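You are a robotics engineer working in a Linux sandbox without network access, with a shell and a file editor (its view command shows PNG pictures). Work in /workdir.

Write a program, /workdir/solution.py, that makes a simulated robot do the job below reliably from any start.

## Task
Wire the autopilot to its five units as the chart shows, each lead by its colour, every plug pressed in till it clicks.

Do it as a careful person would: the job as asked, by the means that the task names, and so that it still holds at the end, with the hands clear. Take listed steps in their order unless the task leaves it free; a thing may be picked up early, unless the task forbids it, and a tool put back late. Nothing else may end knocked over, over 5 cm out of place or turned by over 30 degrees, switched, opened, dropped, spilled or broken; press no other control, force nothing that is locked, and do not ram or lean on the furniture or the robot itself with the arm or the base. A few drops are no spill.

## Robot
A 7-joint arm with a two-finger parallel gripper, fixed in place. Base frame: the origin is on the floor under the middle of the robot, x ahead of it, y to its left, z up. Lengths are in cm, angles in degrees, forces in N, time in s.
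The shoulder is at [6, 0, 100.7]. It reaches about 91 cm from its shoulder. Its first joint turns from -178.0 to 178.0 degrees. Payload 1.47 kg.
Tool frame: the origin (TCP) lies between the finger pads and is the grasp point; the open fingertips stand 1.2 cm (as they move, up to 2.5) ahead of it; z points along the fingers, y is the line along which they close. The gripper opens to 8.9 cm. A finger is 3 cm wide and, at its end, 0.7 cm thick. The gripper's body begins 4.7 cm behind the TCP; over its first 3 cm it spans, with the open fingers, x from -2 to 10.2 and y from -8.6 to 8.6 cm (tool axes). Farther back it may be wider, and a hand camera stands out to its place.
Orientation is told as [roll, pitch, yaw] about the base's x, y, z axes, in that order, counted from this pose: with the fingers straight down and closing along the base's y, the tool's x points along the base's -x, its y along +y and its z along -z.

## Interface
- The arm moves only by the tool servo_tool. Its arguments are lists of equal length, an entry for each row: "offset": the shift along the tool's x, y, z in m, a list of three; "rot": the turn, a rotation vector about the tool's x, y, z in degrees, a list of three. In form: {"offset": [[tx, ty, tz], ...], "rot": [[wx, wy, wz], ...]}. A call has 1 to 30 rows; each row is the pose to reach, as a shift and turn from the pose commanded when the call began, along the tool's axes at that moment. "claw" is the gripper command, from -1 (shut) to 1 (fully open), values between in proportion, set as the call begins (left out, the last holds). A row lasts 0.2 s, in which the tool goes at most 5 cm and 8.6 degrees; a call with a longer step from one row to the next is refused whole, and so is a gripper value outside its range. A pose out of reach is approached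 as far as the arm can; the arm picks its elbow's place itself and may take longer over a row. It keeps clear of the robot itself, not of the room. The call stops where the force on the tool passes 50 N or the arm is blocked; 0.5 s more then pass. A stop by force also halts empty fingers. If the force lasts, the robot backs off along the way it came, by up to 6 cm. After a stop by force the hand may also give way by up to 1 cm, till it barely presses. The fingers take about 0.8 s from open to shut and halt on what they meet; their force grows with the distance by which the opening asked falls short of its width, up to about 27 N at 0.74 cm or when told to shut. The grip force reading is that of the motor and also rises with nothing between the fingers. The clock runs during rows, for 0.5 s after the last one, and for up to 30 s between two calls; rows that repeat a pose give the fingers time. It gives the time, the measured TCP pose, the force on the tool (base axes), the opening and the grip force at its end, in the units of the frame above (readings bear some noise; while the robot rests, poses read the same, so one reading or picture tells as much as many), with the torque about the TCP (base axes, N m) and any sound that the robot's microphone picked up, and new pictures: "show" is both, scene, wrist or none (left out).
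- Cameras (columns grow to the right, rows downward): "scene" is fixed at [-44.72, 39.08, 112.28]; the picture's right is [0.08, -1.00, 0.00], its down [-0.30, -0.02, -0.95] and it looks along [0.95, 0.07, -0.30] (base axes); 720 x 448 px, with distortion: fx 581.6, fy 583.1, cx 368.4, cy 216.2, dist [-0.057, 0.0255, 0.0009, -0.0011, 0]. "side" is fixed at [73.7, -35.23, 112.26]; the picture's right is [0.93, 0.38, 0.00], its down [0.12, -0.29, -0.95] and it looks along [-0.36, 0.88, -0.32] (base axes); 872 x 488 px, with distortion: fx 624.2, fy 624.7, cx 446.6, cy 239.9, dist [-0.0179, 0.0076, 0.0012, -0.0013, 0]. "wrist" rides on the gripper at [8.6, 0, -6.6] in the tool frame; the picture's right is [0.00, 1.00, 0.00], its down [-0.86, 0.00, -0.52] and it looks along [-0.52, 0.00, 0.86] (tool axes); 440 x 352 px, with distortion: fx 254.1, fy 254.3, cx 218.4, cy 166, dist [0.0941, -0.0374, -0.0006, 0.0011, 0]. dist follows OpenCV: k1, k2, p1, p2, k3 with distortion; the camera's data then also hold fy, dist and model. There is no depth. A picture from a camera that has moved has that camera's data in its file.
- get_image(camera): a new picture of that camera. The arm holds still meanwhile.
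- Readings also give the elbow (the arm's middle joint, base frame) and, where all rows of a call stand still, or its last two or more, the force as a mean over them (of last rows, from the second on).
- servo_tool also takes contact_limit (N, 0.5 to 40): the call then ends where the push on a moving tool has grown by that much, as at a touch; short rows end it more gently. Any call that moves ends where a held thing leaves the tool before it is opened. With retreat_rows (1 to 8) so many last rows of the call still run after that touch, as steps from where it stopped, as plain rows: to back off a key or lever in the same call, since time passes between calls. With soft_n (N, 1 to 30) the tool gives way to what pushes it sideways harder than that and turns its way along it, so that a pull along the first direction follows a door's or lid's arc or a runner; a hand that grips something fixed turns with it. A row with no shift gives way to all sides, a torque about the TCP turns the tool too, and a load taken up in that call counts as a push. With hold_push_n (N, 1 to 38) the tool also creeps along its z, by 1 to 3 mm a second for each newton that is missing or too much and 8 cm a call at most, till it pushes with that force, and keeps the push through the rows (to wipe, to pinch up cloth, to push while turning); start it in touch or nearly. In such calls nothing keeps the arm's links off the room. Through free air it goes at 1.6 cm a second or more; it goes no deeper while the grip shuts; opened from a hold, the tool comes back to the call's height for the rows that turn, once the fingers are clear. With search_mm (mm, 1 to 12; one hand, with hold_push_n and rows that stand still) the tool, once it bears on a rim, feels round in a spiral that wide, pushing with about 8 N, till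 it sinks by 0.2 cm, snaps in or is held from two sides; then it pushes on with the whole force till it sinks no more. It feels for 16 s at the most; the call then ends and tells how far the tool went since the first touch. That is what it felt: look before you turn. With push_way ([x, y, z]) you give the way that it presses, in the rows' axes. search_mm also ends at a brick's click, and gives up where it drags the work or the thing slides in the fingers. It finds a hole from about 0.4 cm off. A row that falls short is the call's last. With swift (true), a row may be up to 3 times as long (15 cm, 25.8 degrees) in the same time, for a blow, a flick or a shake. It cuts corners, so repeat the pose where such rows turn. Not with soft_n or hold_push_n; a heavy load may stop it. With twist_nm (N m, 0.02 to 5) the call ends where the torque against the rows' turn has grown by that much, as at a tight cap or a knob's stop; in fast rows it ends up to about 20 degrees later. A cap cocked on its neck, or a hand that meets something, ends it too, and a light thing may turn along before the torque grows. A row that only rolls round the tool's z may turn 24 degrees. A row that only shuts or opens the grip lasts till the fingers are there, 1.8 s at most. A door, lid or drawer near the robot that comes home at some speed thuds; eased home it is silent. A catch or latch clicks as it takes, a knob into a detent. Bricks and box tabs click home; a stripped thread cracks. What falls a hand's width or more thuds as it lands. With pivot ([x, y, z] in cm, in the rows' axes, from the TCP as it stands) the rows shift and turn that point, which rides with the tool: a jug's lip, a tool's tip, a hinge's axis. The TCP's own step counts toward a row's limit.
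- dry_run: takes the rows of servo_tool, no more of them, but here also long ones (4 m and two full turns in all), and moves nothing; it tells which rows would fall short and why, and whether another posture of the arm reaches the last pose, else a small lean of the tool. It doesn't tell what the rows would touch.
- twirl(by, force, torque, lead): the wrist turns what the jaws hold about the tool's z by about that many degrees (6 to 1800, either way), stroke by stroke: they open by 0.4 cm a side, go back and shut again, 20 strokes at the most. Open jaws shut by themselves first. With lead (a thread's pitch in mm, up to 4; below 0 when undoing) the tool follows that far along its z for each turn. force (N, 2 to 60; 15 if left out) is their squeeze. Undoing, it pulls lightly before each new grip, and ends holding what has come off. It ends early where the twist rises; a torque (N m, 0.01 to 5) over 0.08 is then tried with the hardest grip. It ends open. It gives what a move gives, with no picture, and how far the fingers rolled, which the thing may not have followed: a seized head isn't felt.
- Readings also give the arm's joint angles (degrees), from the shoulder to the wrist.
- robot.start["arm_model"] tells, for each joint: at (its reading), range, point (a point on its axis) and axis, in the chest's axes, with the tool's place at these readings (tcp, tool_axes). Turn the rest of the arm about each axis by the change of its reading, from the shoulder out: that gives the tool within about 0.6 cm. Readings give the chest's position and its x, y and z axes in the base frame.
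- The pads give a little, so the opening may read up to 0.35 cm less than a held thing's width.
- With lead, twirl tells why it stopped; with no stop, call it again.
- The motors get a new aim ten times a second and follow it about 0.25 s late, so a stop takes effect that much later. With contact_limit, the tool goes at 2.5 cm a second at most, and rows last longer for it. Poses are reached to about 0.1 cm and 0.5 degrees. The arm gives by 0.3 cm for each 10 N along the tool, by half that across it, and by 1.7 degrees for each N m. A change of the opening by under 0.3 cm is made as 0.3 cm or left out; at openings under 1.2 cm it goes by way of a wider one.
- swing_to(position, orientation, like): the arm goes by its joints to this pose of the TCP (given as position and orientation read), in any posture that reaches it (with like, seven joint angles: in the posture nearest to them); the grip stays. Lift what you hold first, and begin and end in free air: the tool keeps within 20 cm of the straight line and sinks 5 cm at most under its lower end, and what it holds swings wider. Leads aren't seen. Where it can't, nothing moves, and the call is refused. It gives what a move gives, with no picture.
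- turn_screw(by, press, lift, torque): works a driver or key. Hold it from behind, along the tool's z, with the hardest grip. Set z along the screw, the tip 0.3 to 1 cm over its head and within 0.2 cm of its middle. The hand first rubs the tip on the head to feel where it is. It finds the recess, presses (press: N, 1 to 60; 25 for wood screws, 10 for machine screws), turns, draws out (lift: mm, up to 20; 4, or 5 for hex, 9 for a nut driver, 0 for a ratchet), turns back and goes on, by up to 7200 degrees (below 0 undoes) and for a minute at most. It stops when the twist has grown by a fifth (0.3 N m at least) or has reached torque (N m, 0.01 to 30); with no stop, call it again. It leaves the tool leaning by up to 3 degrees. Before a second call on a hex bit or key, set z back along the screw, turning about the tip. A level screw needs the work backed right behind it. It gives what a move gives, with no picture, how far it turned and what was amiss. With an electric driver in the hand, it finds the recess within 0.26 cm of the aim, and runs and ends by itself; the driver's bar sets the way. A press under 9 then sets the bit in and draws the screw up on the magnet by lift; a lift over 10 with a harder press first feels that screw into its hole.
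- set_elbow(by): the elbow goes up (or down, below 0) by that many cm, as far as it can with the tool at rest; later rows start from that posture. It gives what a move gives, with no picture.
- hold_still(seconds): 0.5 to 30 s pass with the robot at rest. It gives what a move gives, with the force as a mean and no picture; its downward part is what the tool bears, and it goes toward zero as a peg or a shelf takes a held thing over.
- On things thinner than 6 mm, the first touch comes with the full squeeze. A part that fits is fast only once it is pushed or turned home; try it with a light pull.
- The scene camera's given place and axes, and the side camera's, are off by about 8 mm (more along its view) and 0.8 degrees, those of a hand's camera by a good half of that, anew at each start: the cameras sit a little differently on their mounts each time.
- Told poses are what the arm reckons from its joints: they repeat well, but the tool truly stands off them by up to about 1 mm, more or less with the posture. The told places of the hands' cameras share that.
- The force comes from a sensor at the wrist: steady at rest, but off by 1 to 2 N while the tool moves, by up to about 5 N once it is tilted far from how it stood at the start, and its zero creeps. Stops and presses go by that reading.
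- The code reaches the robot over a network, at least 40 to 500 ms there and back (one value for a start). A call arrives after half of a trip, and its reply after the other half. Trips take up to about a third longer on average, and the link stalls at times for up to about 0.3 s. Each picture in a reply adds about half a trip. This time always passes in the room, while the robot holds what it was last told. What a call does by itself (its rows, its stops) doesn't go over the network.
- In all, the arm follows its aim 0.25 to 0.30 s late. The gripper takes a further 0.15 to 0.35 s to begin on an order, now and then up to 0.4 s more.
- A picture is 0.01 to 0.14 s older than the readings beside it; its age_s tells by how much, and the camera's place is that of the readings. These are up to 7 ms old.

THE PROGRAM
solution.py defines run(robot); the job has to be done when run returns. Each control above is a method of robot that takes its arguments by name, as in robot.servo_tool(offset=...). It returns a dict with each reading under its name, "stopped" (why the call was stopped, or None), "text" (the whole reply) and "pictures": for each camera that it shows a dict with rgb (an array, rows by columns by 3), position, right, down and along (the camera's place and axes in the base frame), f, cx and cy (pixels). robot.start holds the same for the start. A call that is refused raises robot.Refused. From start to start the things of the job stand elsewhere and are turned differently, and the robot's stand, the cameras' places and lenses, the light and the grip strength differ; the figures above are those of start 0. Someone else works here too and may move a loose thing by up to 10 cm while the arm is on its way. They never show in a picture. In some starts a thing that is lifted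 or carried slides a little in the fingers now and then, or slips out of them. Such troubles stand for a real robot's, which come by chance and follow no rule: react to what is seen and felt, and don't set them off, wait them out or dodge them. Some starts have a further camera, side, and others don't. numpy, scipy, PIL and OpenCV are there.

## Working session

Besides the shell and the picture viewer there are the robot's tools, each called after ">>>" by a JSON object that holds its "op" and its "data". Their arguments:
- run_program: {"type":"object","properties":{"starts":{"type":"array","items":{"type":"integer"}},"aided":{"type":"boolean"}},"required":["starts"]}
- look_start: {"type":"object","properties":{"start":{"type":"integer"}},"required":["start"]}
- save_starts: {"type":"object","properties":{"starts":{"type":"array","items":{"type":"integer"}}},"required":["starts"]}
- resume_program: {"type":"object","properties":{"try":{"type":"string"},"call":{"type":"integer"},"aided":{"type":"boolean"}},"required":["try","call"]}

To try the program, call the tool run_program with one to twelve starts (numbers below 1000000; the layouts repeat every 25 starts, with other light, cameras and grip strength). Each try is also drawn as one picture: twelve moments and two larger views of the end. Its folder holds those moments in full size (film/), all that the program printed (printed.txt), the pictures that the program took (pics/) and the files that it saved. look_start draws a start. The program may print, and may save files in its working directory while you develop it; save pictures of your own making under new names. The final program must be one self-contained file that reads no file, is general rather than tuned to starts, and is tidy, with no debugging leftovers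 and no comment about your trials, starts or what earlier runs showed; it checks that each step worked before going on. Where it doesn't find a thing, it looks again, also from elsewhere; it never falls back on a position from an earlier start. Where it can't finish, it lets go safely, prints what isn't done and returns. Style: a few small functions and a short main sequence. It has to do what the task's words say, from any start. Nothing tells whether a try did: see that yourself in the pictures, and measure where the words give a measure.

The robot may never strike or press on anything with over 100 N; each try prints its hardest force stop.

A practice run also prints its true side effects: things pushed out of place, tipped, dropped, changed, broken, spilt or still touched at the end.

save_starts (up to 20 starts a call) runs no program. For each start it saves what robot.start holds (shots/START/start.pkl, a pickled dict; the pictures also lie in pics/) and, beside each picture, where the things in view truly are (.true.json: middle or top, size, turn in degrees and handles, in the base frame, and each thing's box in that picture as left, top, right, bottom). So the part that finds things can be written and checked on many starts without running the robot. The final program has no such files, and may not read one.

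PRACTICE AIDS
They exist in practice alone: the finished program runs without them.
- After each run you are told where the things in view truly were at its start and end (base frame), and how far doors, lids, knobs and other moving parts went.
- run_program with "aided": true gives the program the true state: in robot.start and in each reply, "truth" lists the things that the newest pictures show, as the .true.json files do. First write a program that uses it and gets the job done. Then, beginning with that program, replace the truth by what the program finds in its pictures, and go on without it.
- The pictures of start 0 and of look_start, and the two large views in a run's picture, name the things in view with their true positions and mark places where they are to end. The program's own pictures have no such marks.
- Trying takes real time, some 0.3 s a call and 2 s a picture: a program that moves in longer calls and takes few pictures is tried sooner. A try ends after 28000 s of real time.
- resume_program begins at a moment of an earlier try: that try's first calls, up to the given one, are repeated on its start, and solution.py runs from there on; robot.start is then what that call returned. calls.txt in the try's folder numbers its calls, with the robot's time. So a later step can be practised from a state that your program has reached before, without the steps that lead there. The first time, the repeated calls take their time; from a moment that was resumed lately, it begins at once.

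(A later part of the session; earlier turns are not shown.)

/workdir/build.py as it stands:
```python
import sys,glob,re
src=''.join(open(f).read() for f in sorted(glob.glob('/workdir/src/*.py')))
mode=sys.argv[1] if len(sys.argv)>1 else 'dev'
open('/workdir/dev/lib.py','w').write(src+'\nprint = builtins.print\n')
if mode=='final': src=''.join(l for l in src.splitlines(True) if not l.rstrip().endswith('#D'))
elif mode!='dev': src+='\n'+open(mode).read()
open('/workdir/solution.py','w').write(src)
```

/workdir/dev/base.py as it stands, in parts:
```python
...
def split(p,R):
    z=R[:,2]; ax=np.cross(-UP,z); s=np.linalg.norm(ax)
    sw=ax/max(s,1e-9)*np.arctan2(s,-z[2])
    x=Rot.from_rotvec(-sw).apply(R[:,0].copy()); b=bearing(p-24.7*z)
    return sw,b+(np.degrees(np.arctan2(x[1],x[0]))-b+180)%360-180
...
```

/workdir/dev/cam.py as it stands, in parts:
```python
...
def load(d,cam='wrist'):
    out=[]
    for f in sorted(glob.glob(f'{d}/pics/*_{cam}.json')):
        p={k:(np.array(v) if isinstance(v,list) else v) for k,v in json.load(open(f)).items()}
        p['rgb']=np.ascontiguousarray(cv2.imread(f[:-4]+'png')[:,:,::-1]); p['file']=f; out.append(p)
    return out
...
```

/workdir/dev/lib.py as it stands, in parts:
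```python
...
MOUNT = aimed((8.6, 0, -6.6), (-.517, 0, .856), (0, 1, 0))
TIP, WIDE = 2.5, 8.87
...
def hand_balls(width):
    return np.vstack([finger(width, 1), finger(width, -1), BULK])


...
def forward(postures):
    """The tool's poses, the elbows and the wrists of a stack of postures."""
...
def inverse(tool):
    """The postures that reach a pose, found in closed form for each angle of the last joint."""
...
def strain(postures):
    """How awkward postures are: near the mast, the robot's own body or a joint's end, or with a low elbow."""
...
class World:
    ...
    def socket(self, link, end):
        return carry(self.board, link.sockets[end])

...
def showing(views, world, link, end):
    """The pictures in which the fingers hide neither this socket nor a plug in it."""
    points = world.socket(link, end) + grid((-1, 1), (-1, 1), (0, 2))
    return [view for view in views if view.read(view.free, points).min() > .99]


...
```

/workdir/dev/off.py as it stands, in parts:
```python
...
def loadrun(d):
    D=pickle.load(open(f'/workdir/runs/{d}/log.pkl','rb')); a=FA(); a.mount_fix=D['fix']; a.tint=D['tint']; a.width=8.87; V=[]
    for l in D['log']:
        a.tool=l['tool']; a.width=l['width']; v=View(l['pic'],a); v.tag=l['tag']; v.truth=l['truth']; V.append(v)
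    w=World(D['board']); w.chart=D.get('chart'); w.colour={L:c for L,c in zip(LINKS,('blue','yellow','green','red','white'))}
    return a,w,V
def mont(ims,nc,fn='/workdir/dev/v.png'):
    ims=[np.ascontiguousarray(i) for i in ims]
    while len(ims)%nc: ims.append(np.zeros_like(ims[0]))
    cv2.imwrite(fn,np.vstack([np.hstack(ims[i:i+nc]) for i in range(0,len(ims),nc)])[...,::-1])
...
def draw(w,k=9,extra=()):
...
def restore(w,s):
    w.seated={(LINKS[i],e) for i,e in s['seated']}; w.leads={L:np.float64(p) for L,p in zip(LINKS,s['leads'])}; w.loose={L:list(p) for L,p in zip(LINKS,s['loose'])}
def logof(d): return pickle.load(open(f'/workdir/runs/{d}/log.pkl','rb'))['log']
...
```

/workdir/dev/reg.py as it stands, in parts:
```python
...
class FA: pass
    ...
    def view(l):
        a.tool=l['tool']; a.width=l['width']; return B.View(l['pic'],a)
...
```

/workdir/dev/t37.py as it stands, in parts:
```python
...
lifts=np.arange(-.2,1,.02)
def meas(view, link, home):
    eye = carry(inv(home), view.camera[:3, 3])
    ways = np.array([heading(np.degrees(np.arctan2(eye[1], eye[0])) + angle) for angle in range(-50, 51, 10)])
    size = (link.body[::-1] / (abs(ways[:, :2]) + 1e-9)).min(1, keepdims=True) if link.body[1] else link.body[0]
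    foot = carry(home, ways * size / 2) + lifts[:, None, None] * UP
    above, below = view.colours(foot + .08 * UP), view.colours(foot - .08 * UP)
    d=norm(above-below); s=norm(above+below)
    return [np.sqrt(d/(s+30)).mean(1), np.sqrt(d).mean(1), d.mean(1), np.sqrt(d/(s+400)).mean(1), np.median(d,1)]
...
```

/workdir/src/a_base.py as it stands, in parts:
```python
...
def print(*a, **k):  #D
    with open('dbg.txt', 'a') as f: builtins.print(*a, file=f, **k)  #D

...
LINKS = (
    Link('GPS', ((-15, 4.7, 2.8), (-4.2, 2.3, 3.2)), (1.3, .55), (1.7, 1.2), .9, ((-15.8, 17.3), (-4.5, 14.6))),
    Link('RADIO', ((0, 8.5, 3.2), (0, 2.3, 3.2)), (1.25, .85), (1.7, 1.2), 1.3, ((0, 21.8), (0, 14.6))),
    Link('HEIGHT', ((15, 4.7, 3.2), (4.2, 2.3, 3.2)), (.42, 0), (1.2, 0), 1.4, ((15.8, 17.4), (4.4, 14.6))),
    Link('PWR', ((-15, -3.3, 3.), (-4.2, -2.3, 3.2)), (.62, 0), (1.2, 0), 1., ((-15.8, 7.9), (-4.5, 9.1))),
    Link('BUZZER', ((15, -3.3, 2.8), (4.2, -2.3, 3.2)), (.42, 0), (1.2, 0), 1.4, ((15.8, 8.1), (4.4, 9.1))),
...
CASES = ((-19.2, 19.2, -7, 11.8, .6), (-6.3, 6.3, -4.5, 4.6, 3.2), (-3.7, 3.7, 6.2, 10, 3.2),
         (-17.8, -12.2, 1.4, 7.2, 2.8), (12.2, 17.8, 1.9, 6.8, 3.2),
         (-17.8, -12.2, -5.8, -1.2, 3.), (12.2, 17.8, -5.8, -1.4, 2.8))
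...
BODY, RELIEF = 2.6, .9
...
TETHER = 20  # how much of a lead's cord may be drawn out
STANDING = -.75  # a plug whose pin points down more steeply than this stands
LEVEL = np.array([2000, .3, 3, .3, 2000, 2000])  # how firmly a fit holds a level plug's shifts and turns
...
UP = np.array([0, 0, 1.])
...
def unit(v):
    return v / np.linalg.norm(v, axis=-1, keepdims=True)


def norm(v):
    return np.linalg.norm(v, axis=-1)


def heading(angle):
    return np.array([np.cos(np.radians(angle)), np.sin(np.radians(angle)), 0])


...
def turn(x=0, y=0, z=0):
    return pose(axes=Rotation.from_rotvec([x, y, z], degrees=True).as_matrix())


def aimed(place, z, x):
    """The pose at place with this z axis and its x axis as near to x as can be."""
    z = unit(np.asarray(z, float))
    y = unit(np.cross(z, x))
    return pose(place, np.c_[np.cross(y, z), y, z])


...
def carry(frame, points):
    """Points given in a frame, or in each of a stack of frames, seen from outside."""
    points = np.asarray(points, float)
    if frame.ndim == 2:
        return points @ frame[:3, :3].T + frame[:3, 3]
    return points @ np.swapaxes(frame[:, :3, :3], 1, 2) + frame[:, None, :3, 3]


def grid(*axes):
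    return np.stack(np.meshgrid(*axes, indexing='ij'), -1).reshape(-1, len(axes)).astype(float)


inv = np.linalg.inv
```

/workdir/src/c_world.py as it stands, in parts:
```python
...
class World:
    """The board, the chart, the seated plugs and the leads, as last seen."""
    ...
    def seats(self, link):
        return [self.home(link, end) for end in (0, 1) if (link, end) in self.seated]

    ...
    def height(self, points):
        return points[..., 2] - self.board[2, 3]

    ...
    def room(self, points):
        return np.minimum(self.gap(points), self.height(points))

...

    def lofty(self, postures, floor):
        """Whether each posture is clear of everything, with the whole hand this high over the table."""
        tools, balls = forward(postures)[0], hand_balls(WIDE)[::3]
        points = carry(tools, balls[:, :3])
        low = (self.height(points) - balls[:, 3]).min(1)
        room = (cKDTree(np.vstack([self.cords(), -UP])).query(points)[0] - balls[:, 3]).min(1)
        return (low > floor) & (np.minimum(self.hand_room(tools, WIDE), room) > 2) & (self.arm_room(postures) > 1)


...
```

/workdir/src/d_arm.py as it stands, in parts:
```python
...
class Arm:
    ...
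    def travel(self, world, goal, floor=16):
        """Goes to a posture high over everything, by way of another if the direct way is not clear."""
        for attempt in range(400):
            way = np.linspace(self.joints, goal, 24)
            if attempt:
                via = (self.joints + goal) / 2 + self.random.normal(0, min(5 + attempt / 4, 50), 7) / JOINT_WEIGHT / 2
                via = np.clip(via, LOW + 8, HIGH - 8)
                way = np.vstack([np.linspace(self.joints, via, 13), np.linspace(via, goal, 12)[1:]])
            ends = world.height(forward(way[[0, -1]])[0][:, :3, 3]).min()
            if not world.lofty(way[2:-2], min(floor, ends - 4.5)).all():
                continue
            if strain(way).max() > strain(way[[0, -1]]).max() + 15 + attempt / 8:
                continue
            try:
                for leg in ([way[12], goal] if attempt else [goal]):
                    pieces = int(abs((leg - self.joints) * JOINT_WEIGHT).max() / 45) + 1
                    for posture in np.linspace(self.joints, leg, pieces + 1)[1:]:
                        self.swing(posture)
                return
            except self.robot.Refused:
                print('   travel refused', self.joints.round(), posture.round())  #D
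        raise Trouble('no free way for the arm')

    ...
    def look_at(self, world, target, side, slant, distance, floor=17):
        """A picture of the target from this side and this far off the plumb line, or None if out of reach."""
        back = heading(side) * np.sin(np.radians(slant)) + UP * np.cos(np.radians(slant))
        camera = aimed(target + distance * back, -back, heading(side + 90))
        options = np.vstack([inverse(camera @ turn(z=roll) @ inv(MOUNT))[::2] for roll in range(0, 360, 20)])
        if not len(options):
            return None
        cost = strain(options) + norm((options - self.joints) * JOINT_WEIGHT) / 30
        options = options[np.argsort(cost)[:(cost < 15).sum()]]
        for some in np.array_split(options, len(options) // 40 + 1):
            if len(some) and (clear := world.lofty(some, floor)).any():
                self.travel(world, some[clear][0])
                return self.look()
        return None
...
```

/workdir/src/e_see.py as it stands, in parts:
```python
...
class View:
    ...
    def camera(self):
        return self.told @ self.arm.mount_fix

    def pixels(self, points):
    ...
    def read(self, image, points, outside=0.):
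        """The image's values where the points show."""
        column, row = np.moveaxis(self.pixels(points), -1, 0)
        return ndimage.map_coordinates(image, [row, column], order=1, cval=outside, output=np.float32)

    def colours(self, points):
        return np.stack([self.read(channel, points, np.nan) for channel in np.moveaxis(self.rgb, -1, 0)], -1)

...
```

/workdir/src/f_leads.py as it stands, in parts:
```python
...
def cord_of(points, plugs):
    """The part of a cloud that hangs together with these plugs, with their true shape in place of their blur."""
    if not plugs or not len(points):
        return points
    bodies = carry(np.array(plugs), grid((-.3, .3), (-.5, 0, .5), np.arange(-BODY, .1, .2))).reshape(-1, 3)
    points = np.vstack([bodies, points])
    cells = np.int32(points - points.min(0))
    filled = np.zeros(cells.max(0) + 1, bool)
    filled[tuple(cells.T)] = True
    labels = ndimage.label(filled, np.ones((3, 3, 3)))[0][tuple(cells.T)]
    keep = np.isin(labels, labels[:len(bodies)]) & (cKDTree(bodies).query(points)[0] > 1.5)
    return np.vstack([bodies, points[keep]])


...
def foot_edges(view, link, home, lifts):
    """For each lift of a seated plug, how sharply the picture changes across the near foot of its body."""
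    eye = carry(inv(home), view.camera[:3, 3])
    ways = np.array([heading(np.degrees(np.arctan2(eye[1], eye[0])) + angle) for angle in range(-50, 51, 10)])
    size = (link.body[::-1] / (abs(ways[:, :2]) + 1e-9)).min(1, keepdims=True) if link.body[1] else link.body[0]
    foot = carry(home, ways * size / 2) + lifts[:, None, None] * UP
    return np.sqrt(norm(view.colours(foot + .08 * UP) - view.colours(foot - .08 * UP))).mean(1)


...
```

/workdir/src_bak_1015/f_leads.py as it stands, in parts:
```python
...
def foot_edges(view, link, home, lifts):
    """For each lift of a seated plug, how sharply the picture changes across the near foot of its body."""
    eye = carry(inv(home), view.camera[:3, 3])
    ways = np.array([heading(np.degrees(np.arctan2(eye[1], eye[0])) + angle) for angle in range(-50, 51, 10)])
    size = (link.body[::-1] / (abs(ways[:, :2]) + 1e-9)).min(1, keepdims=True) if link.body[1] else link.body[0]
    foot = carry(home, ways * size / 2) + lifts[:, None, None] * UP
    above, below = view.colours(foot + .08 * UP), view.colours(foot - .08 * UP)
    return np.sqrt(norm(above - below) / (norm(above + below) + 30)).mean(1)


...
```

View /workdir/dev/v.png

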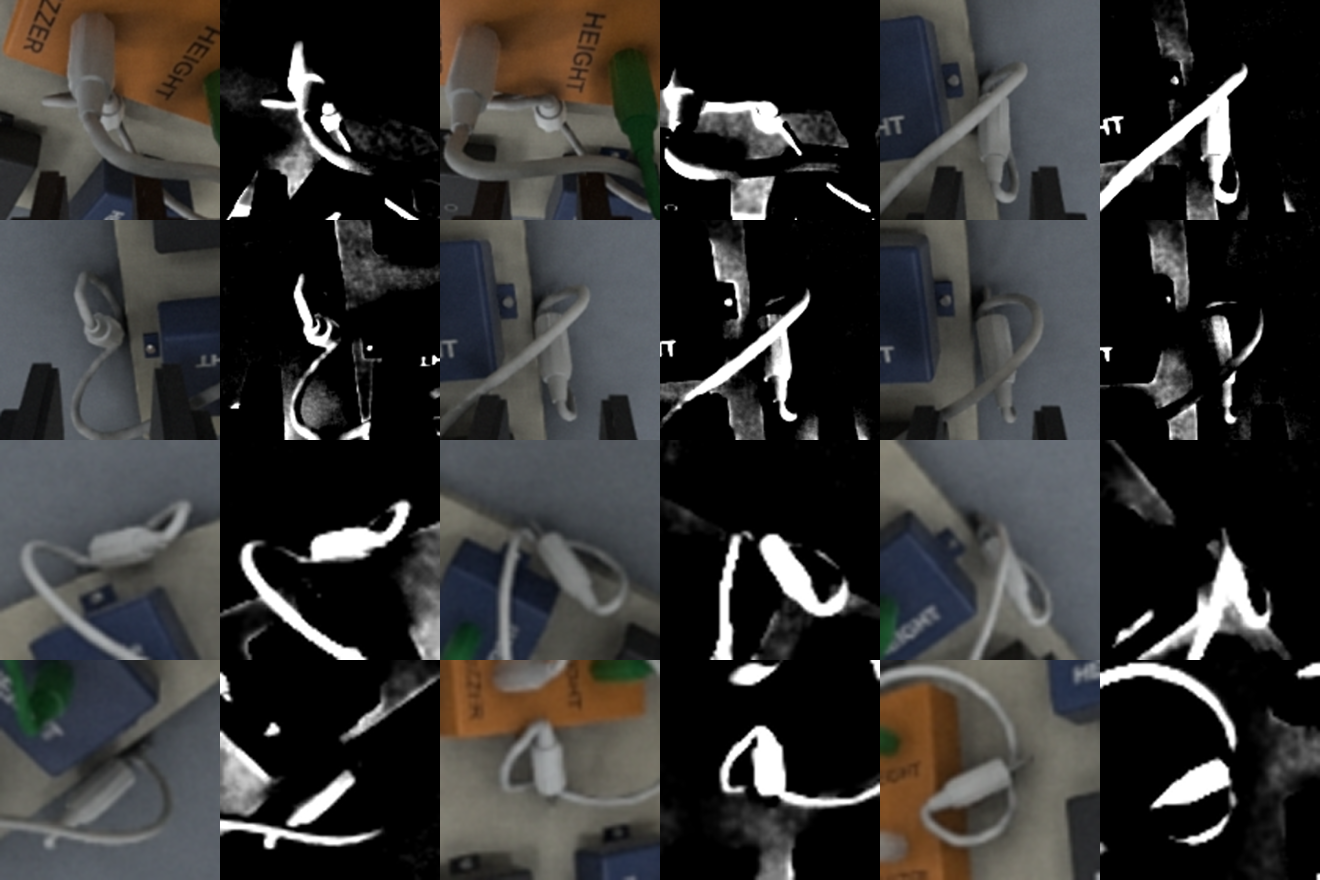

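```bash
cd /workdir; sed -n '/green 0 plan/,/green 1 plan/p' runs/046_start241/dbg.txt | cut -c1-150 | head -48; cd dev; cat > t45.py <<'E'
import sys; sys.path.insert(0,'/workdir/dev')
from off import *
ims=[]
for d in sys.argv[1:]:
    arm,w,V=loadrun(d); k=[i for i,v in enumerate(V) if v.tag=='blocked']; print(d,k)
    ims+=[V[i].rgb[60:300,60:380] for i in k[:4]]
mont([np.uint8(255*(i/255)**.75) for i in ims],4)
E
python3 t45.py 046_start241 046_start229 046_start246
```

```text
green 0 plan none move c8 g1 a0A b-1 w1.2 at[24  8] y-160 dip-0 roll-0 rest[24  4] y120 t 732.3 n 54
   ready 0.95 0.99 [ 0.    0.02 -0.04] true[-0.02  0.   -0.04] tilt 90 vs 90
   grip 1.19 [ 0.   -0.02  0.04] true[-0.02 -0.01 -0.04] tilt 90 vs 90
   put c8 g1 a0A b-1 w1.2 at[24  8] y-160 dip-0 roll-0 rest[24  4] y120
green 0 plan c15 g10 a35A b-1 w1.2 at[24  4] y147 dip17 roll-0 rest[31 14] y133 move none t 958.3 n 84
   ready 0.46 0.95 [ 0.   -0.26 -1.78] true[-0.1   0.66  1.87] tilt 85 vs 73
   blocked [ 0.07 -0.16 -0.74] [0.3, -0.1, 0.6] None
  TROUBLE something is in the way of the fingers t 987.8
green 0 plan c17 g10 a60B b-1 w1.2 at[24  4] y147 dip17 roll-0 rest[34  5] y36 move none t 1158.4 n 114
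   ready 0.59 0.95 [ 0.   0.  -0.2] true[-0.05  0.12  0.35] tilt 86 vs 73
   blocked [-0.01  0.21 -1.12] [-0.1, -0.2, 0.4] None
  TROUBLE something is in the way of the fingers t 1179.1
green 0 plan c31 g22 a60B b-1 w1.2 at[24  3] y143 dip0 roll-0 rest[34  5] y104 move none t 1235.9 n 124
   ready 0.74 0.92 [0.   0.1  0.14] true[-0.02  0.13  0.09] tilt 86 vs 90
   blocked [ 0.09 -0.   -1.27] [-0.6, -0.7, -0.6] None
  TROUBLE something is in the way of the fingers t 1259.4
green 0 plan c27 g14 a43A b1 w1.2 at[25  5] y109 dip11 roll-0 rest[31 14] y3 move none t 1448.7 n 154
   ready 0.61 0.95 [-0.    0.21 -1.26] true[ 0.09 -0.49  1.29] tilt 90 vs 80
   grip 0.0 [-0.17 -0.17 -0.65] true[ 0.08 -0.86  0.04] tilt 90 vs 79
  TROUBLE the grip missed the plug t 1486.8
green 0 plan c20 g15 a19A b-1 w1.2 at[25  5] y142 dip0 roll-0 rest[34  5] y43 move none t 1520.0 n 160
   ready 0.67 0.91 [ 0.    0.03 -0.5 ] true[0.08 0.04 0.6 ] tilt 85 vs 90
   blocked [ 0.13 -0.18 -0.7 ] [0.0, -0.1, 0.4] None
  TROUBLE something is in the way of the fingers t 1545.4
green 0 plan c24 g15 a60B b-1 w1.2 at[25  5] y140 dip0 roll-0 rest[34  5] y74 move none t 1577.2 n 166
   ready 0.76 0.97 [ 0.    0.04 -0.01] true[-0.02  0.06  0.12] tilt 85 vs 90
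   FORCE l passed its l 1608.8 [28.  3.  3.]
   grip 0.25 [ 0.01 -0.04 -0.13] true[-0.07 -0.38  1.25] tilt 85 vs 90
  TROUBLE the grip missed the plug t 1610.0
green 0 plan c16 g10 a19A b-1 w1.2 at[24  5] y155 dip11 roll-0 rest[31  7] y66 move none t 1644.6 n 172
   ready 0.69 0.99 [ 0.    0.   -0.49] true[-0.04  0.03  0.59] tilt 85 vs 79
   blocked [ 0.11 -0.22 -0.87] [-0.8, -0.5, 0.3] None
  TROUBLE something is in the way of the fingers t 1675.0
green 0 plan c27 g21 a19A b-1 w1.2 at[24  5] y155 dip0 roll-0 rest[31 14] y43 move none t 1710.5 n 178
   ready 0.7 0.95 [ 0.    0.06 -0.38] true[-0.02  0.02  0.48] tilt 85 vs 90
   blocked [ 0.08 -0.11 -0.72] [-0.7, -0.7, 1.2] None
  TROUBLE something is in the way of the fingers t 1735.2
red 0 plan c6 g0 a14A b1 w1.2 at[-26  -3] y-8 dip-0 roll0 rest[-31   6] y-173 move none t 1751.3 n 180
   ready 0.85 0.89 [-0.   -0.03 -0.17] true[-0.02 -0.1   0.32] tilt 90 vs 90
   grip 1.15 [-0.02  0.01 -0.04] true[-0.02 -0.15  0.24] tilt 90 vs 90
   then c6 g0 a14A b1 w1.2 at[-26  -3] y-8 dip-0 roll0 rest[-31   6] y-25
   hover 1.15 true[-0.07 -0.03  0.22] tilt 2 vs 0
   felt [ 0.19 -0.18]
   press 22 True [-0.09  0.05 -0.88] 0.25
red 1 plan c7 g0 a45B b-1 w1.2 at[-28   6] y-180 dip18 roll-0 move none t 1849.5 n 187
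   ready 0.95 0.97 [-0.   -0.01  0.05] true[ 0.07  0.1  -0.08] tilt 72 vs 72
   grip 1.12 [-0.01 -0.02 -0.01] true[ 0.05  0.04 -0.15] tilt 73 vs 72
   then c6 g0 a45B b-1 w1.2 at[-28   6] y-179 dip18 roll-0
046_start241 [85, 115, 125, 161, 173, 179]
046_start229 [630, 636, 642, 734, 772]
046_start246 [118, 129, 143]
```

View /workdir/dev/v.png

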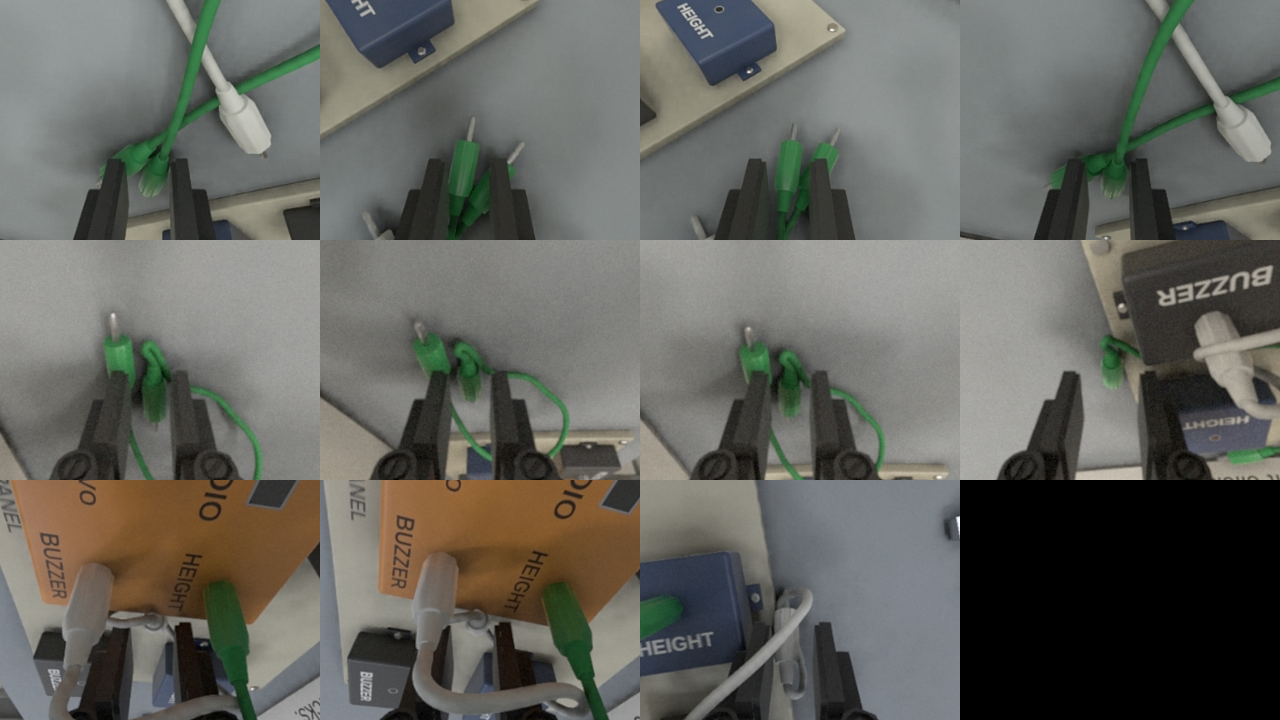

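```bash
cd /workdir/dev; awk '{print}' ../runs/046_start246/calls.txt | grep -n "10[56][0-9]\.[0-9]" | cut -c1-210 | head -12; python3 - <<'E'
import sys; sys.path.insert(0,'/workdir/dev')
from off import *
d='046_start246'; arm,w,V=loadrun(d); G=logof(d); restore(w,G[83]['state'])
print([len(w.leads[l]) for l in LINKS], carry(inv(w.board),G[83]['tool'][:3,3]), [ (i,carry(inv(w.board),G[i]['centre']).round()) for i in range(84) if 'centre' in G[i]])
print([ (t['name'],carry(inv(w.board),t['centre']).round(1)) for t in G[83]['truth'] if 'yellow' in t['name']])
im=draw(w,7,[G[83]['tool'][:3,3]])
r=np.hstack([cv2.resize(V[i].rgb,(350,280)) for i in (82,83)])
mont([np.vstack([im,r])],1)
E
```

```text
565:565 1050.0 s get_image
566:566 1052.7 s swing_to
567:567 1053.8 s hold_still
568:568 1054.0 s get_image
569:569 1061.9 s swing_to
570:570 1063.7 s swing_to
571:571 1066.3 s servo_tool
572:572 1067.5 s swing_to
573:573 1068.6 s hold_still
574:574 1068.8 s get_image
[448, 445, 168, 654, 911] [-23.69  -5.14  20.33] [(13, array([28.,  4.,  2.])), (17, array([-28.,   4.,   2.])), (23, array([ 0., -1.,  2.])), (27, array([-30.,   4.,   2.])), (34, array([ 0., -1.,  2.])), (41, array([0., 5., 2.])), (48, array([-21.,  23.,   2.])), (55, array([-10.,   4.,   2.])), (62, array([28.,  7.,  2.])), (69, array([10.,  3.,  2.])), (76, array([-31.,   6.,   2.])), (83, array([-10.,  -3.,   2.]))]
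[('yellow lead', array([ 1.3,  7.9, 11.3])), ('yellow plug', array([-0. ,  8.5,  3.8])), ('yellow plug', array([-0. ,  2.3,  3.8]))]
```

View /workdir/dev/v.png

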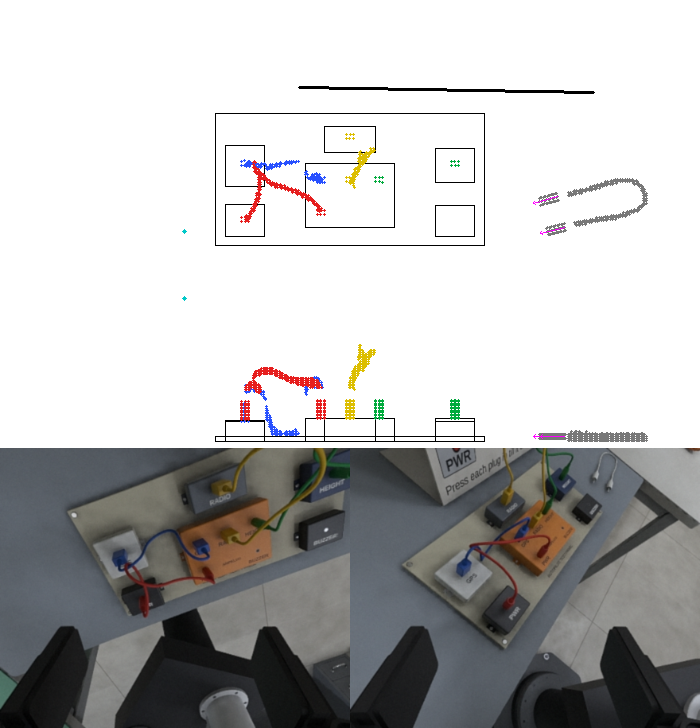

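```bash
cd /workdir/dev; grep -A9 "red 1 plan" ../runs/046_start241/dbg.txt | cut -c1-130 | grep -v "then\|wind\|white"; grep "lifts\|LIFTED" ../runs/046_start24[124]/dbg.txt | cut -c17-220; grep -A16 "yellow 1 plan" ../runs/046_start242/dbg.txt | head -12 | grep -v "then\|wind" | cut -c1-130; sed -n '/white 0 plan/,$p' ../runs/046_start244/dbg.txt | grep -v "then\|wind\|LIFT\|lifts\|ready" | cut -c1-130 | head -40; cat t31.py
```

```text
red 1 plan c7 g0 a45B b-1 w1.2 at[-28   6] y-180 dip18 roll-0 move none t 1849.5 n 187
   ready 0.95 0.97 [-0.   -0.01  0.05] true[ 0.07  0.1  -0.08] tilt 72 vs 72
   grip 1.12 [-0.01 -0.02 -0.01] true[ 0.05  0.04 -0.15] tilt 73 vs 72
   hover 1.12 true[ 0.06 -0.04 -0.11] tilt 1 vs 0
   felt [-0.13 -0.48]
   press 22 True [-0.08 -0.13 -0.51] -0.14
   ready 0.93 0.97 [ 0.    0.1  -0.02] true[-0.02  0.06 -0.02] tilt 90 vs 90
t241/dbg.txt:   lifts 10 b0 5/0.04/6.84 b1 6/0.02/5.71 r0 5/0.02/4.23 r1 6/0.10/4.36 w0 5/-0.02/5.89 w1 7/-0.04/4.60 y0 7/0.06/4.62 y1 10/0.06/3.14
t241/dbg.txt:   lifts 10 b0 5/0.02/7.18 b1 6/0.02/5.94 g0 5/-0.04/4.33 g1 7/-0.02/6.71 r0 5/0.02/4.33 r1 6/0.08/4.14 w0 5/-0.02/5.94 w1 7/0.10/4.82 y0 7/0.04/4.58 y1 10/0.04/3.09
t242/dbg.txt:  LIFTED 10 b0 5/0.04/7.11 b1 7/0.06/5.90 g0 5/-0.02/4.46 g1 7/-0.00/6.72 r0 5/0.02/4.53 r1 6/-0.02/6.70 w0 5/-0.04/6.13 w1 7/-0.06/4.69 y0 8/0.04/5.52 y1 10/0.36/4.65
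t242/dbg.txt:   lifts 10 b0 5/0.04/7.02 b1 7/0.06/5.81 g0 5/-0.04/4.50 g1 7/-0.02/6.73 r0 5/0.04/4.48 r1 6/-0.00/6.57 w0 5/-0.02/6.27 w1 7/-0.06/4.67 y0 8/0.04/5.45 y1 10/-0.12/3.34
t244/dbg.txt:  LIFTED 10 b0 5/0.08/6.52 b1 7/0.06/5.25 g0 5/0.02/4.12 g1 7/0.02/6.24 r0 5/0.04/3.85 r1 8/0.02/5.91 w0 5/0.04/5.75 w1 7/0.24/4.97 y0 8/0.08/4.29 y1 10/0.06/3.14
t244/dbg.txt:  LIFTED 10 b0 5/0.08/6.36 b1 7/0.04/5.26 g0 5/-0.00/4.02 g1 7/-0.00/6.30 r0 5/0.04/3.93 r1 8/-0.00/5.96 w0 5/0.70/7.29 w1 8/0.02/4.44 y0 9/0.08/4.30 y1 10/0.04/3.34
t244/dbg.txt:   lifts 10 b0 5/0.08/6.51 b1 7/0.06/5.20 g0 5/0.02/3.99 g1 7/0.02/6.39 r0 5/0.04/3.80 r1 8/0.02/5.96 w0 5/0.04/5.32 w1 7/-0.00/4.33 y0 8/0.06/4.34 y1 10/-0.06/3.09
yellow 1 plan c6 g2 a28A b0 w1.2 at[-3  1] y-103 dip0 roll0 move none t 182.8 n 25
   ready 0.46 0.99 [ 0.   -0.6  -0.69] true[-0.1   0.59  0.51] tilt 90 vs 90
   grip 1.19 [-0.02  0.03  0.01] true[-0.    0.01  0.12] tilt 90 vs 90
   hover 1.19 true[-0.02  0.01  0.13] tilt 0 vs 0
   felt [ 0.03 -0.58]
   press 22 True [ 0.15 -0.12 -0.75] 0.06
blue 0 plan c12 g4 a55B b1 w1.7 at[-23   6] y-1 dip-0 roll0 rest[-31  14] y55 move none t 271.5 n 32
   ready 0.97 0.95 [ 0.   -0.01 -0.18] true[-0.05 -0.    0.2 ] tilt 90 vs 90
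   grip 1.68 [ 0.03 -0.02  0.03] true[-0.05  0.01  0.2 ] tilt 90 vs 90
white 0 plan c15 g0 a14A b1 w1.2 at[30 -5] y-163 dip-0 roll-0 rest[31 -1] y-49 move none t 1527.5 n 106
   grip 1.16 [-0.05 -0.03 -0.08] true[-0.02 -0.01 -0.02] tilt 90 vs 90
   hover 1.16 true[-0.03 -0.03  0.  ] tilt 2 vs 0
   felt [-0.04 -0.09 -0.04 -0.04 -0.75]
   press 22 True [-0.03 -0.15 -0.87] 0.18
white 1 plan c7 g0 a14A b1 w1.2 at[33  2] y-9 dip0 roll0 move none t 1661.1 n 113
   grip 1.11 [ 0.   -0.   -0.01] true[-0.02  0.03  0.04] tilt 90 vs 90
   hover 1.11 true[-0.11 -0.02  0.02] tilt 0 vs 0
   felt [-0.06 -0.2 ]
   press 22 False [-0.11 -0.15 -1.07] -0.19
   felt [-0.06 -0.2  -0.2  -0.2  -0.2   0.08  0.08  0.09  0.   -0.77]
   press 22 True [-0.06 -0.12 -0.59] 0.05
  UNPLUG white 1
white 1 plan c1 g0 a35A b-1 w1.2 at[ 4 -2] y0 dip90 roll0 move none t 1881.8 n 134
   grip 1.19 [0.05 0.03 0.  ] true[ 0.06  0.05 -0.04] tilt 0 vs 0
   HEARD pop 1917.7
   hover 1.19 true[0.06 0.05 0.02] tilt 0 vs 0
   felt [-0.03 -0.83]
   press 22 False [-0.05 -0.07 -0.39] -0.21
   press 25 False [ 0.08 -0.06 -0.25] -0.35
   press 28 False [ 0.07 -0.03 -0.13] -0.47
   felt [-0.03 -0.83 -0.83 -0.83 -0.83  0.14  0.06  0.2  -0.68]
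   press 22 False [ 0.05 -0.08 -0.3 ] -0.22
   press 25 False [ 0.07 -0.04 -0.14] -0.38
   press 28 False [ 0.11 -0.06 -0.03] -0.49
   felt [-0.03 -0.83 -0.83 -0.83 -0.83  0.14  0.06  0.2  -0.68]
   failed true[0.13 0.07 0.55] tilt 2 vs 2
  TROUBLE the plug did not click t 2034.1
   put c8 g0 a35A b-1 w1.2 at[ 4 -2] y0 dip90 roll0 rest[30  9] y40
white 1 plan c33 g23 a28A b-1 w1.2 at[21  5] y90 dip0 roll-0 move none t 2094.6 n 141
   grip 1.11 [-0.02  0.06 -0.04] true[-0.01  0.01  0.02] tilt 90 vs 90
   hover 1.11 true[-0.09  0.06 -0.07] tilt 0 vs 0
   felt [-0.09 -0.94]
   press 22 True [ 0.02 -0.05 -0.65] 0.1
  UNPLUG white 0
white 0 plan c2 g0 a35A b1 w1.2 at[15 -3] y0 dip90 roll0 move none t 2282.5 n 162
   grip 1.16 [-0.01  0.1  -0.05] true[-0.02  0.01  0.02] tilt 1 vs 0
   HEARD pop 2319.0
   hover 1.11 true[-0.01  0.04  0.03] tilt 2 vs 0
   felt [ 0.03 -0.81]
import sys; sys.path.insert(0,'/workdir/dev')
from off import *
import os
for d in sorted(glob.glob('/workdir/runs/03[01]_*')+glob.glob('/workdir/runs/04*')):
    d=os.path.basename(d)
    if sys.argv[1:] and d[:3] not in sys.argv[1:]: continue
    try: D=pickle.load(open(f'/workdir/runs/{d}/log.pkl','rb'))
    except Exception: continue
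    w=World(D['board']); out=[]
    for L,colour in zip(LINKS,('blue','yellow','green','red','white')):
        for end in (0,1):
            s=w.socket(L,end); seq=[]
            for i,l in enumerate(D['log']):
                if l.get('tag') not in ('locate','done'): continue
                T=[t for t in l.get('truth') or [] if t['name']==colour+' plug' and norm(np.array(t['centre'])-s-UP*.8)<1.2 and t['tilt']<30]
                if T:
                    r=np.array(T[0]['centre'])-s-UP*(BODY-L.pin)/2
                    k=(round(r[2],1), T[0]['tilt']//6*6)
                    if not seq or seq[-1][1]!=k: seq.append((i,k))
            if any(k[0]>.15 or k[1] for i,k in seq): out.append(f"{colour[0]}{end}:"+','.join(f'{i}:{k[0]}/{k[1]}' for i,k in seq))
    print(d,*out)
```

```bash
cd /workdir/dev; cat > t46.py <<'E'
import sys; sys.path.insert(0,'/workdir/dev')
from off import *
ims=[]
for a in sys.argv[1:]:
    d,li,e,ns=a.split(':'); arm,w,V=loadrun(d); s=w.socket(LINKS[int(li)],int(e))+UP
    for n in map(int,ns.split(',')):
        v=V[n]; h=int(np.clip(254/norm(v.camera[:3,3]-s)*4,20,100)); u=v.pixels(s).astype(int).clip(0,(439,351))
        im=cv2.resize(np.pad(v.rgb,((h,h),(h,h),(0,0)))[u[1]:u[1]+2*h,u[0]:u[0]+2*h],(210,210),interpolation=cv2.INTER_CUBIC)
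        im=np.uint8(255*(im/255)**.75); cv2.putText(im,f'{n} {v.tag}',(2,12),0,.45,(255,0,255)); ims.append(im)
mont(ims,6)
E
python3 t46.py 046_start244:4:1:115,126,130,131,135,136 046_start242:1:1:27,29,38,39,41,42 046_start241:3:1:189,191,193,199,200,202
```

```text
(no output)
```

View /workdir/dev/v.png

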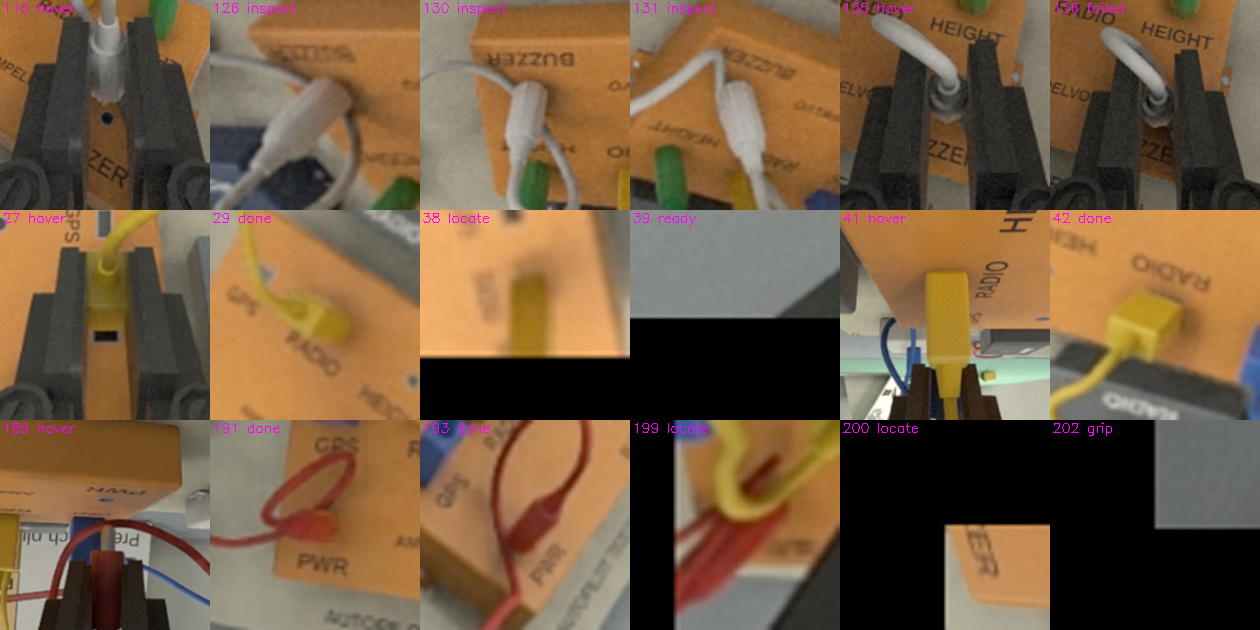

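```bash
cd /workdir/dev; cat > t47.py <<'E'
exec(open('t37.py').read().split('R={}')[0])
for d in sorted(glob.glob('/workdir/runs/04[56]_*')):
    d=d.split('/')[-1]; arm,w,V=loadrun(d); I=[i for i,v in enumerate(V) if v.tag=='inspect']
    for grp in np.split(I,np.flatnonzero(np.diff(I)>1)+1):
      vs=[V[i] for i in grp]
      for L in LINKS:
        for e in (0,1):
            home=w.home(L,e); near=[v for v in showing(vs,w,L,e) if norm(v.camera[:3,3]-home[:3,3])<34]
            T=[t for v in vs for t in v.truth if t['name']==w.colour[L]+' plug' and norm(t['centre']-home[:3,3]-UP*.8)<1.2 and t['tilt']<20]
            if not T: continue
            true=T[0]['centre'][2]-home[2,3]-(BODY-L.pin)/2
            E=ndimage.gaussian_filter1d(np.mean([meas(v,L,home) for v in near],0),2,axis=1)[[0,1,3]]
            pk=lifts[E.argmax(1)]
            if true>.1 or pk[1:].max()>.15: print(d[-3:],grp[0],w.colour[L][0],e,'true',round(true,2),pk,E.max(1)/E[:,lifts<.11].max(1))
E
python3 t47.py
```

```text
205 270 b 0 true 0.11 [0.16 0.14 0.14] [1.03 1.01 1.02]
208 106 b 0 true 0.05 [0.18 0.14 0.16] [1.03 1.01 1.02]
211 104 w 1 true 0.09 [0.16 0.18 0.16] [1.01 1.01 1.01]
226 98 y 0 true 0.07 [0.14 0.16 0.14] [1.01 1.02 1.01]
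241 212 r 1 true 0.18 [0.1 0.1 0.1] [1. 1. 1.]
241 252 r 1 true 0.18 [0.08 0.08 0.08] [1. 1. 1.]
242 106 y 1 true 0.2 [0.34 0.36 0.36] [1.02 1.03 1.02]
244 124 w 1 true 0.18 [0.22 0.24 0.22] [1.09 1.11 1.1 ]
244 152 w 0 true 0.68 [0.66 0.7  0.68] [2.52 3.28 2.99]
246 179 g 0 true -0.09 [0.08 0.98 0.06] [1.   1.07 1.  ]
```

```bash
cd /workdir/dev; python3 - <<'E'
import sys; sys.path.insert(0,'/workdir/dev')
from off import *
arm,w,V=loadrun('046_start242'); vs=V[1:9]; k=26
P=carry(w.board,grid(np.arange(-21,21,1/k),np.arange(13,-8,-1/k),[.85])).reshape(42*k,-1,3)
S=[]
for v in vs:
    c=v.colours(P); c[v.read(v.free,P)<.99]=np.nan; S.append(c)
S=np.array(S); steep=np.array([unit(v.camera[:3,3]-P)[...,2] for v in vs]); steep[np.isnan(S[...,0])]=0
im=np.take_along_axis(np.nan_to_num(S),steep.argmax(0)[None,...,None],0)[0].transpose(1,0,2).astype(np.uint8).copy()
for x0,x1,y0,y1,h in CASES: cv2.rectangle(im,(int((x0+21)*k),int((13-y0)*k)),(int((x1+21)*k),int((13-y1)*k)),(255,0,255))
for x in range(-20,21,2): cv2.putText(im,str(x),(int((x+21)*k),10),0,.35,(255,255,0)); cv2.line(im,(int((x+21)*k),10),(int((x+21)*k),20),(255,255,0))
for y in range(-6,13,2): cv2.putText(im,str(y),(0,int((13-y)*k)),0,.35,(255,255,0)); cv2.line(im,(0,int((13-y)*k)),(25,int((13-y)*k)),(255,255,0))
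mont([im],1)
E
```

```text
(no output)
```

View /workdir/dev/v.png

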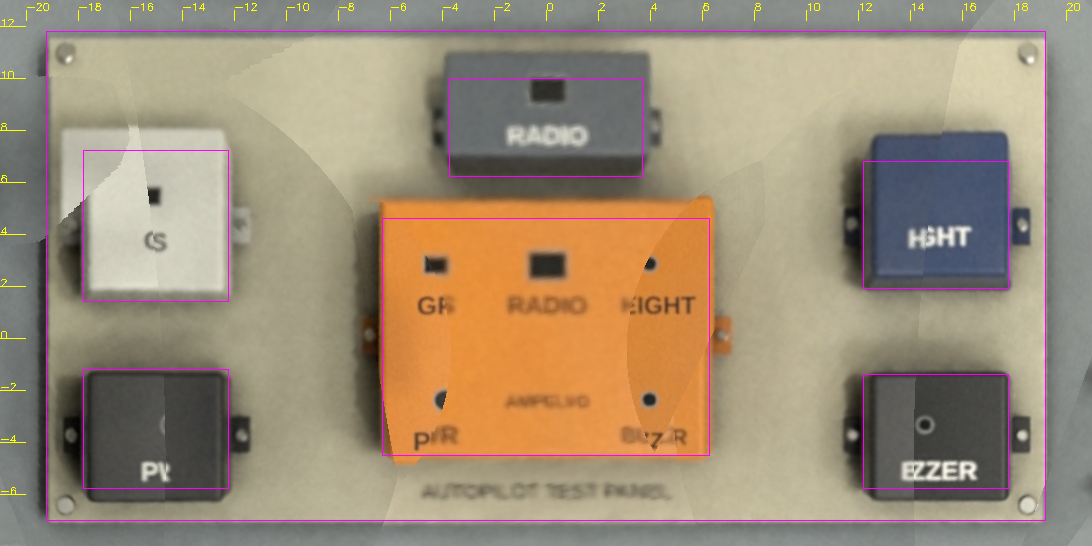

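```bash
cd /workdir/dev; python3 - <<'E'
import sys; sys.path.insert(0,'/workdir/dev')
from off import *
R={}
for d in sorted(glob.glob('/workdir/runs/04[56]_*')):
    if '229' in d or '240' in d: continue
    D=pickle.load(open(d+'/log.pkl','rb')); w=World(D['board'])
    for g in D['log']:
        if 'state' in g:
            restore(w,g['state'])
            for i,L in enumerate(LINKS[:4]):
                T=[carry(s,-UP*3.5) for s in w.seats(L)]; P=w.leads[L]; P=P[w.height(P)>9]
                if T and len(P)>30: R.setdefault((i,len(T)),[]).append((np.percentile(np.mean([norm(P-t) for t in T],0),95),np.percentile(w.height(P),97)))
for k in sorted(R): print(k,len(R[k]),np.percentile(R[k],[50,90,98],axis=0).T.ravel())
E
cd /workdir && python3 - <<'E'
def sub(p,a,b):
    s=open(p).read(); assert s.count(a)==1,(p,a,s.count(a)); open(p,'w').write(s.replace(a,b))
f='src/f_leads.py'
sub(f,"""    return np.sqrt(norm(view.colours(foot + .08 * UP) - view.colours(foot - .08 * UP))).mean(1)""","""    above, below = view.colours(foot + .08 * UP), view.colours(foot - .08 * UP)
    return np.sqrt(norm(above - below) / (norm(above + below) + 400)).mean(1)""")
sub(f,"cells = np.int32(points - points.min(0))","cells = np.int32((points - points.min(0)) / 1.6)")
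c='src/c_world.py'
sub(c,'''    def lofty(self''','''    def loop_room(self, postures):
        """How far the hand stays, in each posture, out of the space in which seated plugs' cords may arch."""
        balls = hand_balls(WIDE)[::3]
        points, rooms = carry(forward(postures)[0], balls[:, :3]), [np.full(len(postures), ARCH)]
        for link in LINKS:
            if tails := [carry(seat, -UP * (BODY + RELIEF)) for seat in self.seats(link)]:
                rooms.append((np.mean([norm(points - tail) for tail in tails], 0) - balls[:, 3]).min(1) - ARCH)
        return np.min(rooms, 0)

    def lofty(self''')
sub('src/a_base.py',"STANDING = -.75","ARCH = 11.5  # how far a cord may stand off its seated plugs, on average\nSTANDING = -.75")
d='src/d_arm.py'
sub(d,"""            if strain(way).max() >""","""            room = world.loop_room(way)
            if (room < np.repeat(room[[0, -1]], 12).clip(max=0) * np.linspace(-1, 1, 24) ** 4 - attempt / 60).any():
                continue
            if strain(way).max() >""")
sub(d,"(clear := world.lofty(some, floor)).any():","(clear := world.lofty(some, floor) & (world.loop_room(some) > 0)).any():")
E
python3 build.py; cd dev; cat > t48.py <<'E'
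import sys; sys.path.insert(0,'/workdir/dev')
from off import *
for d in ('046_start229','046_start241','046_start226','046_start249'):
  arm,w,V=loadrun(d); restore(w,[l['state'] for l in logof(d) if 'state' in l][-1]); w.seated={(L,e) for L in LINKS for e in (0,1)}; w.leads={L:np.zeros((0,3)) for L in LINKS}
  for slant,distance in ((50,25),(50,28),(50,31),(30,33)):
    o=[]
    for x, sides in ((-9, (-120, -70, -25, 25, 70)), (9, (-70, -25, 25, 70, 120))):
      for side in sides:
        target=carry(w.board,(x,1,3 if slant>30 else 2)); side+=w.front
        back = heading(side) * np.sin(np.radians(slant)) + UP * np.cos(np.radians(slant))
        camera = aimed(target + distance * back, -back, heading(side + 90))
        options = np.vstack([inverse(camera @ turn(z=roll) @ inv(MOUNT))[::2] for roll in range(0, 360, 20)])
        options=options[strain(options)<10] if len(options) else options
        ok=w.lofty(options,12 if slant>30 else 17) if len(options) else np.zeros(0,bool)
        o.append(f"{ok.sum()}/{(w.loop_room(options[ok])>0).sum() if ok.any() else 0}")
    print(d[-3:],slant,distance,*o)
E
python3 t48.py
```

```text
(0, 1) 2 [ 6.83  7.64  7.8  10.   10.3  10.36]
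(0, 2) 68 [10.02 10.78 10.93 12.05 13.63 14.13]
(1, 1) 9 [ 8.74 12.32 12.39 11.62 15.63 17.03]
(1, 2) 129 [10.01 10.79 11.03 14.13 15.88 15.88]
(2, 2) 1 [ 8.25  8.25  8.25 10.87 10.87 10.87]
(3, 1) 5 [ 8.76  9.1   9.26  9.63 10.08 10.32]
(3, 2) 29 [ 8.13 10.11 10.82  9.66 10.48 11.68]
229 50 25 57/57 84/23 129/0 185/0 183/0 130/0 169/0 218/0 149/31 52/52
229 50 28 66/66 112/112 204/204 274/274 297/148 172/67 260/260 340/340 239/239 73/73
229 50 31 90/90 159/159 249/249 417/417 526/345 212/159 403/403 483/483 391/391 108/108
229 30 33 186/186 339/339 446/446 696/696 861/861 465/465 632/632 946/946 723/723 271/271
241 50 25 66/66 101/32 143/0 203/0 180/0 161/0 196/0 210/0 102/24 37/37
241 50 28 102/102 140/140 221/221 302/302 279/144 257/129 306/306 328/328 169/169 46/46
241 50 31 100/100 197/197 293/293 435/435 475/315 354/259 501/501 570/570 253/253 6/6
241 30 33 279/279 409/409 537/537 826/826 833/833 634/634 824/824 1075/1075 511/511 190/190
226 50 25 52/52 58/15 106/0 149/0 174/0 98/0 142/0 201/0 181/45 76/76
226 50 28 58/58 90/90 175/175 252/252 300/151 141/63 215/215 295/295 275/275 105/105
226 50 31 67/67 121/121 247/247 421/421 513/335 191/140 277/277 430/430 489/489 154/154
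226 30 33 155/155 264/264 417/417 620/620 860/860 395/395 518/518 809/809 859/859 364/364
249 50 25 43/43 96/27 102/0 128/0 214/0 107/0 106/0 207/0 195/55 111/111
249 50 28 61/61 133/133 163/163 206/206 325/126 150/50 153/153 304/304 300/300 164/164
249 50 31 81/81 179/179 196/196 313/313 496/313 210/141 206/206 433/433 485/485 203/203
249 30 33 264/264 374/374 356/356 611/611 823/823 452/452 565/565 843/843 898/898 503/503
```

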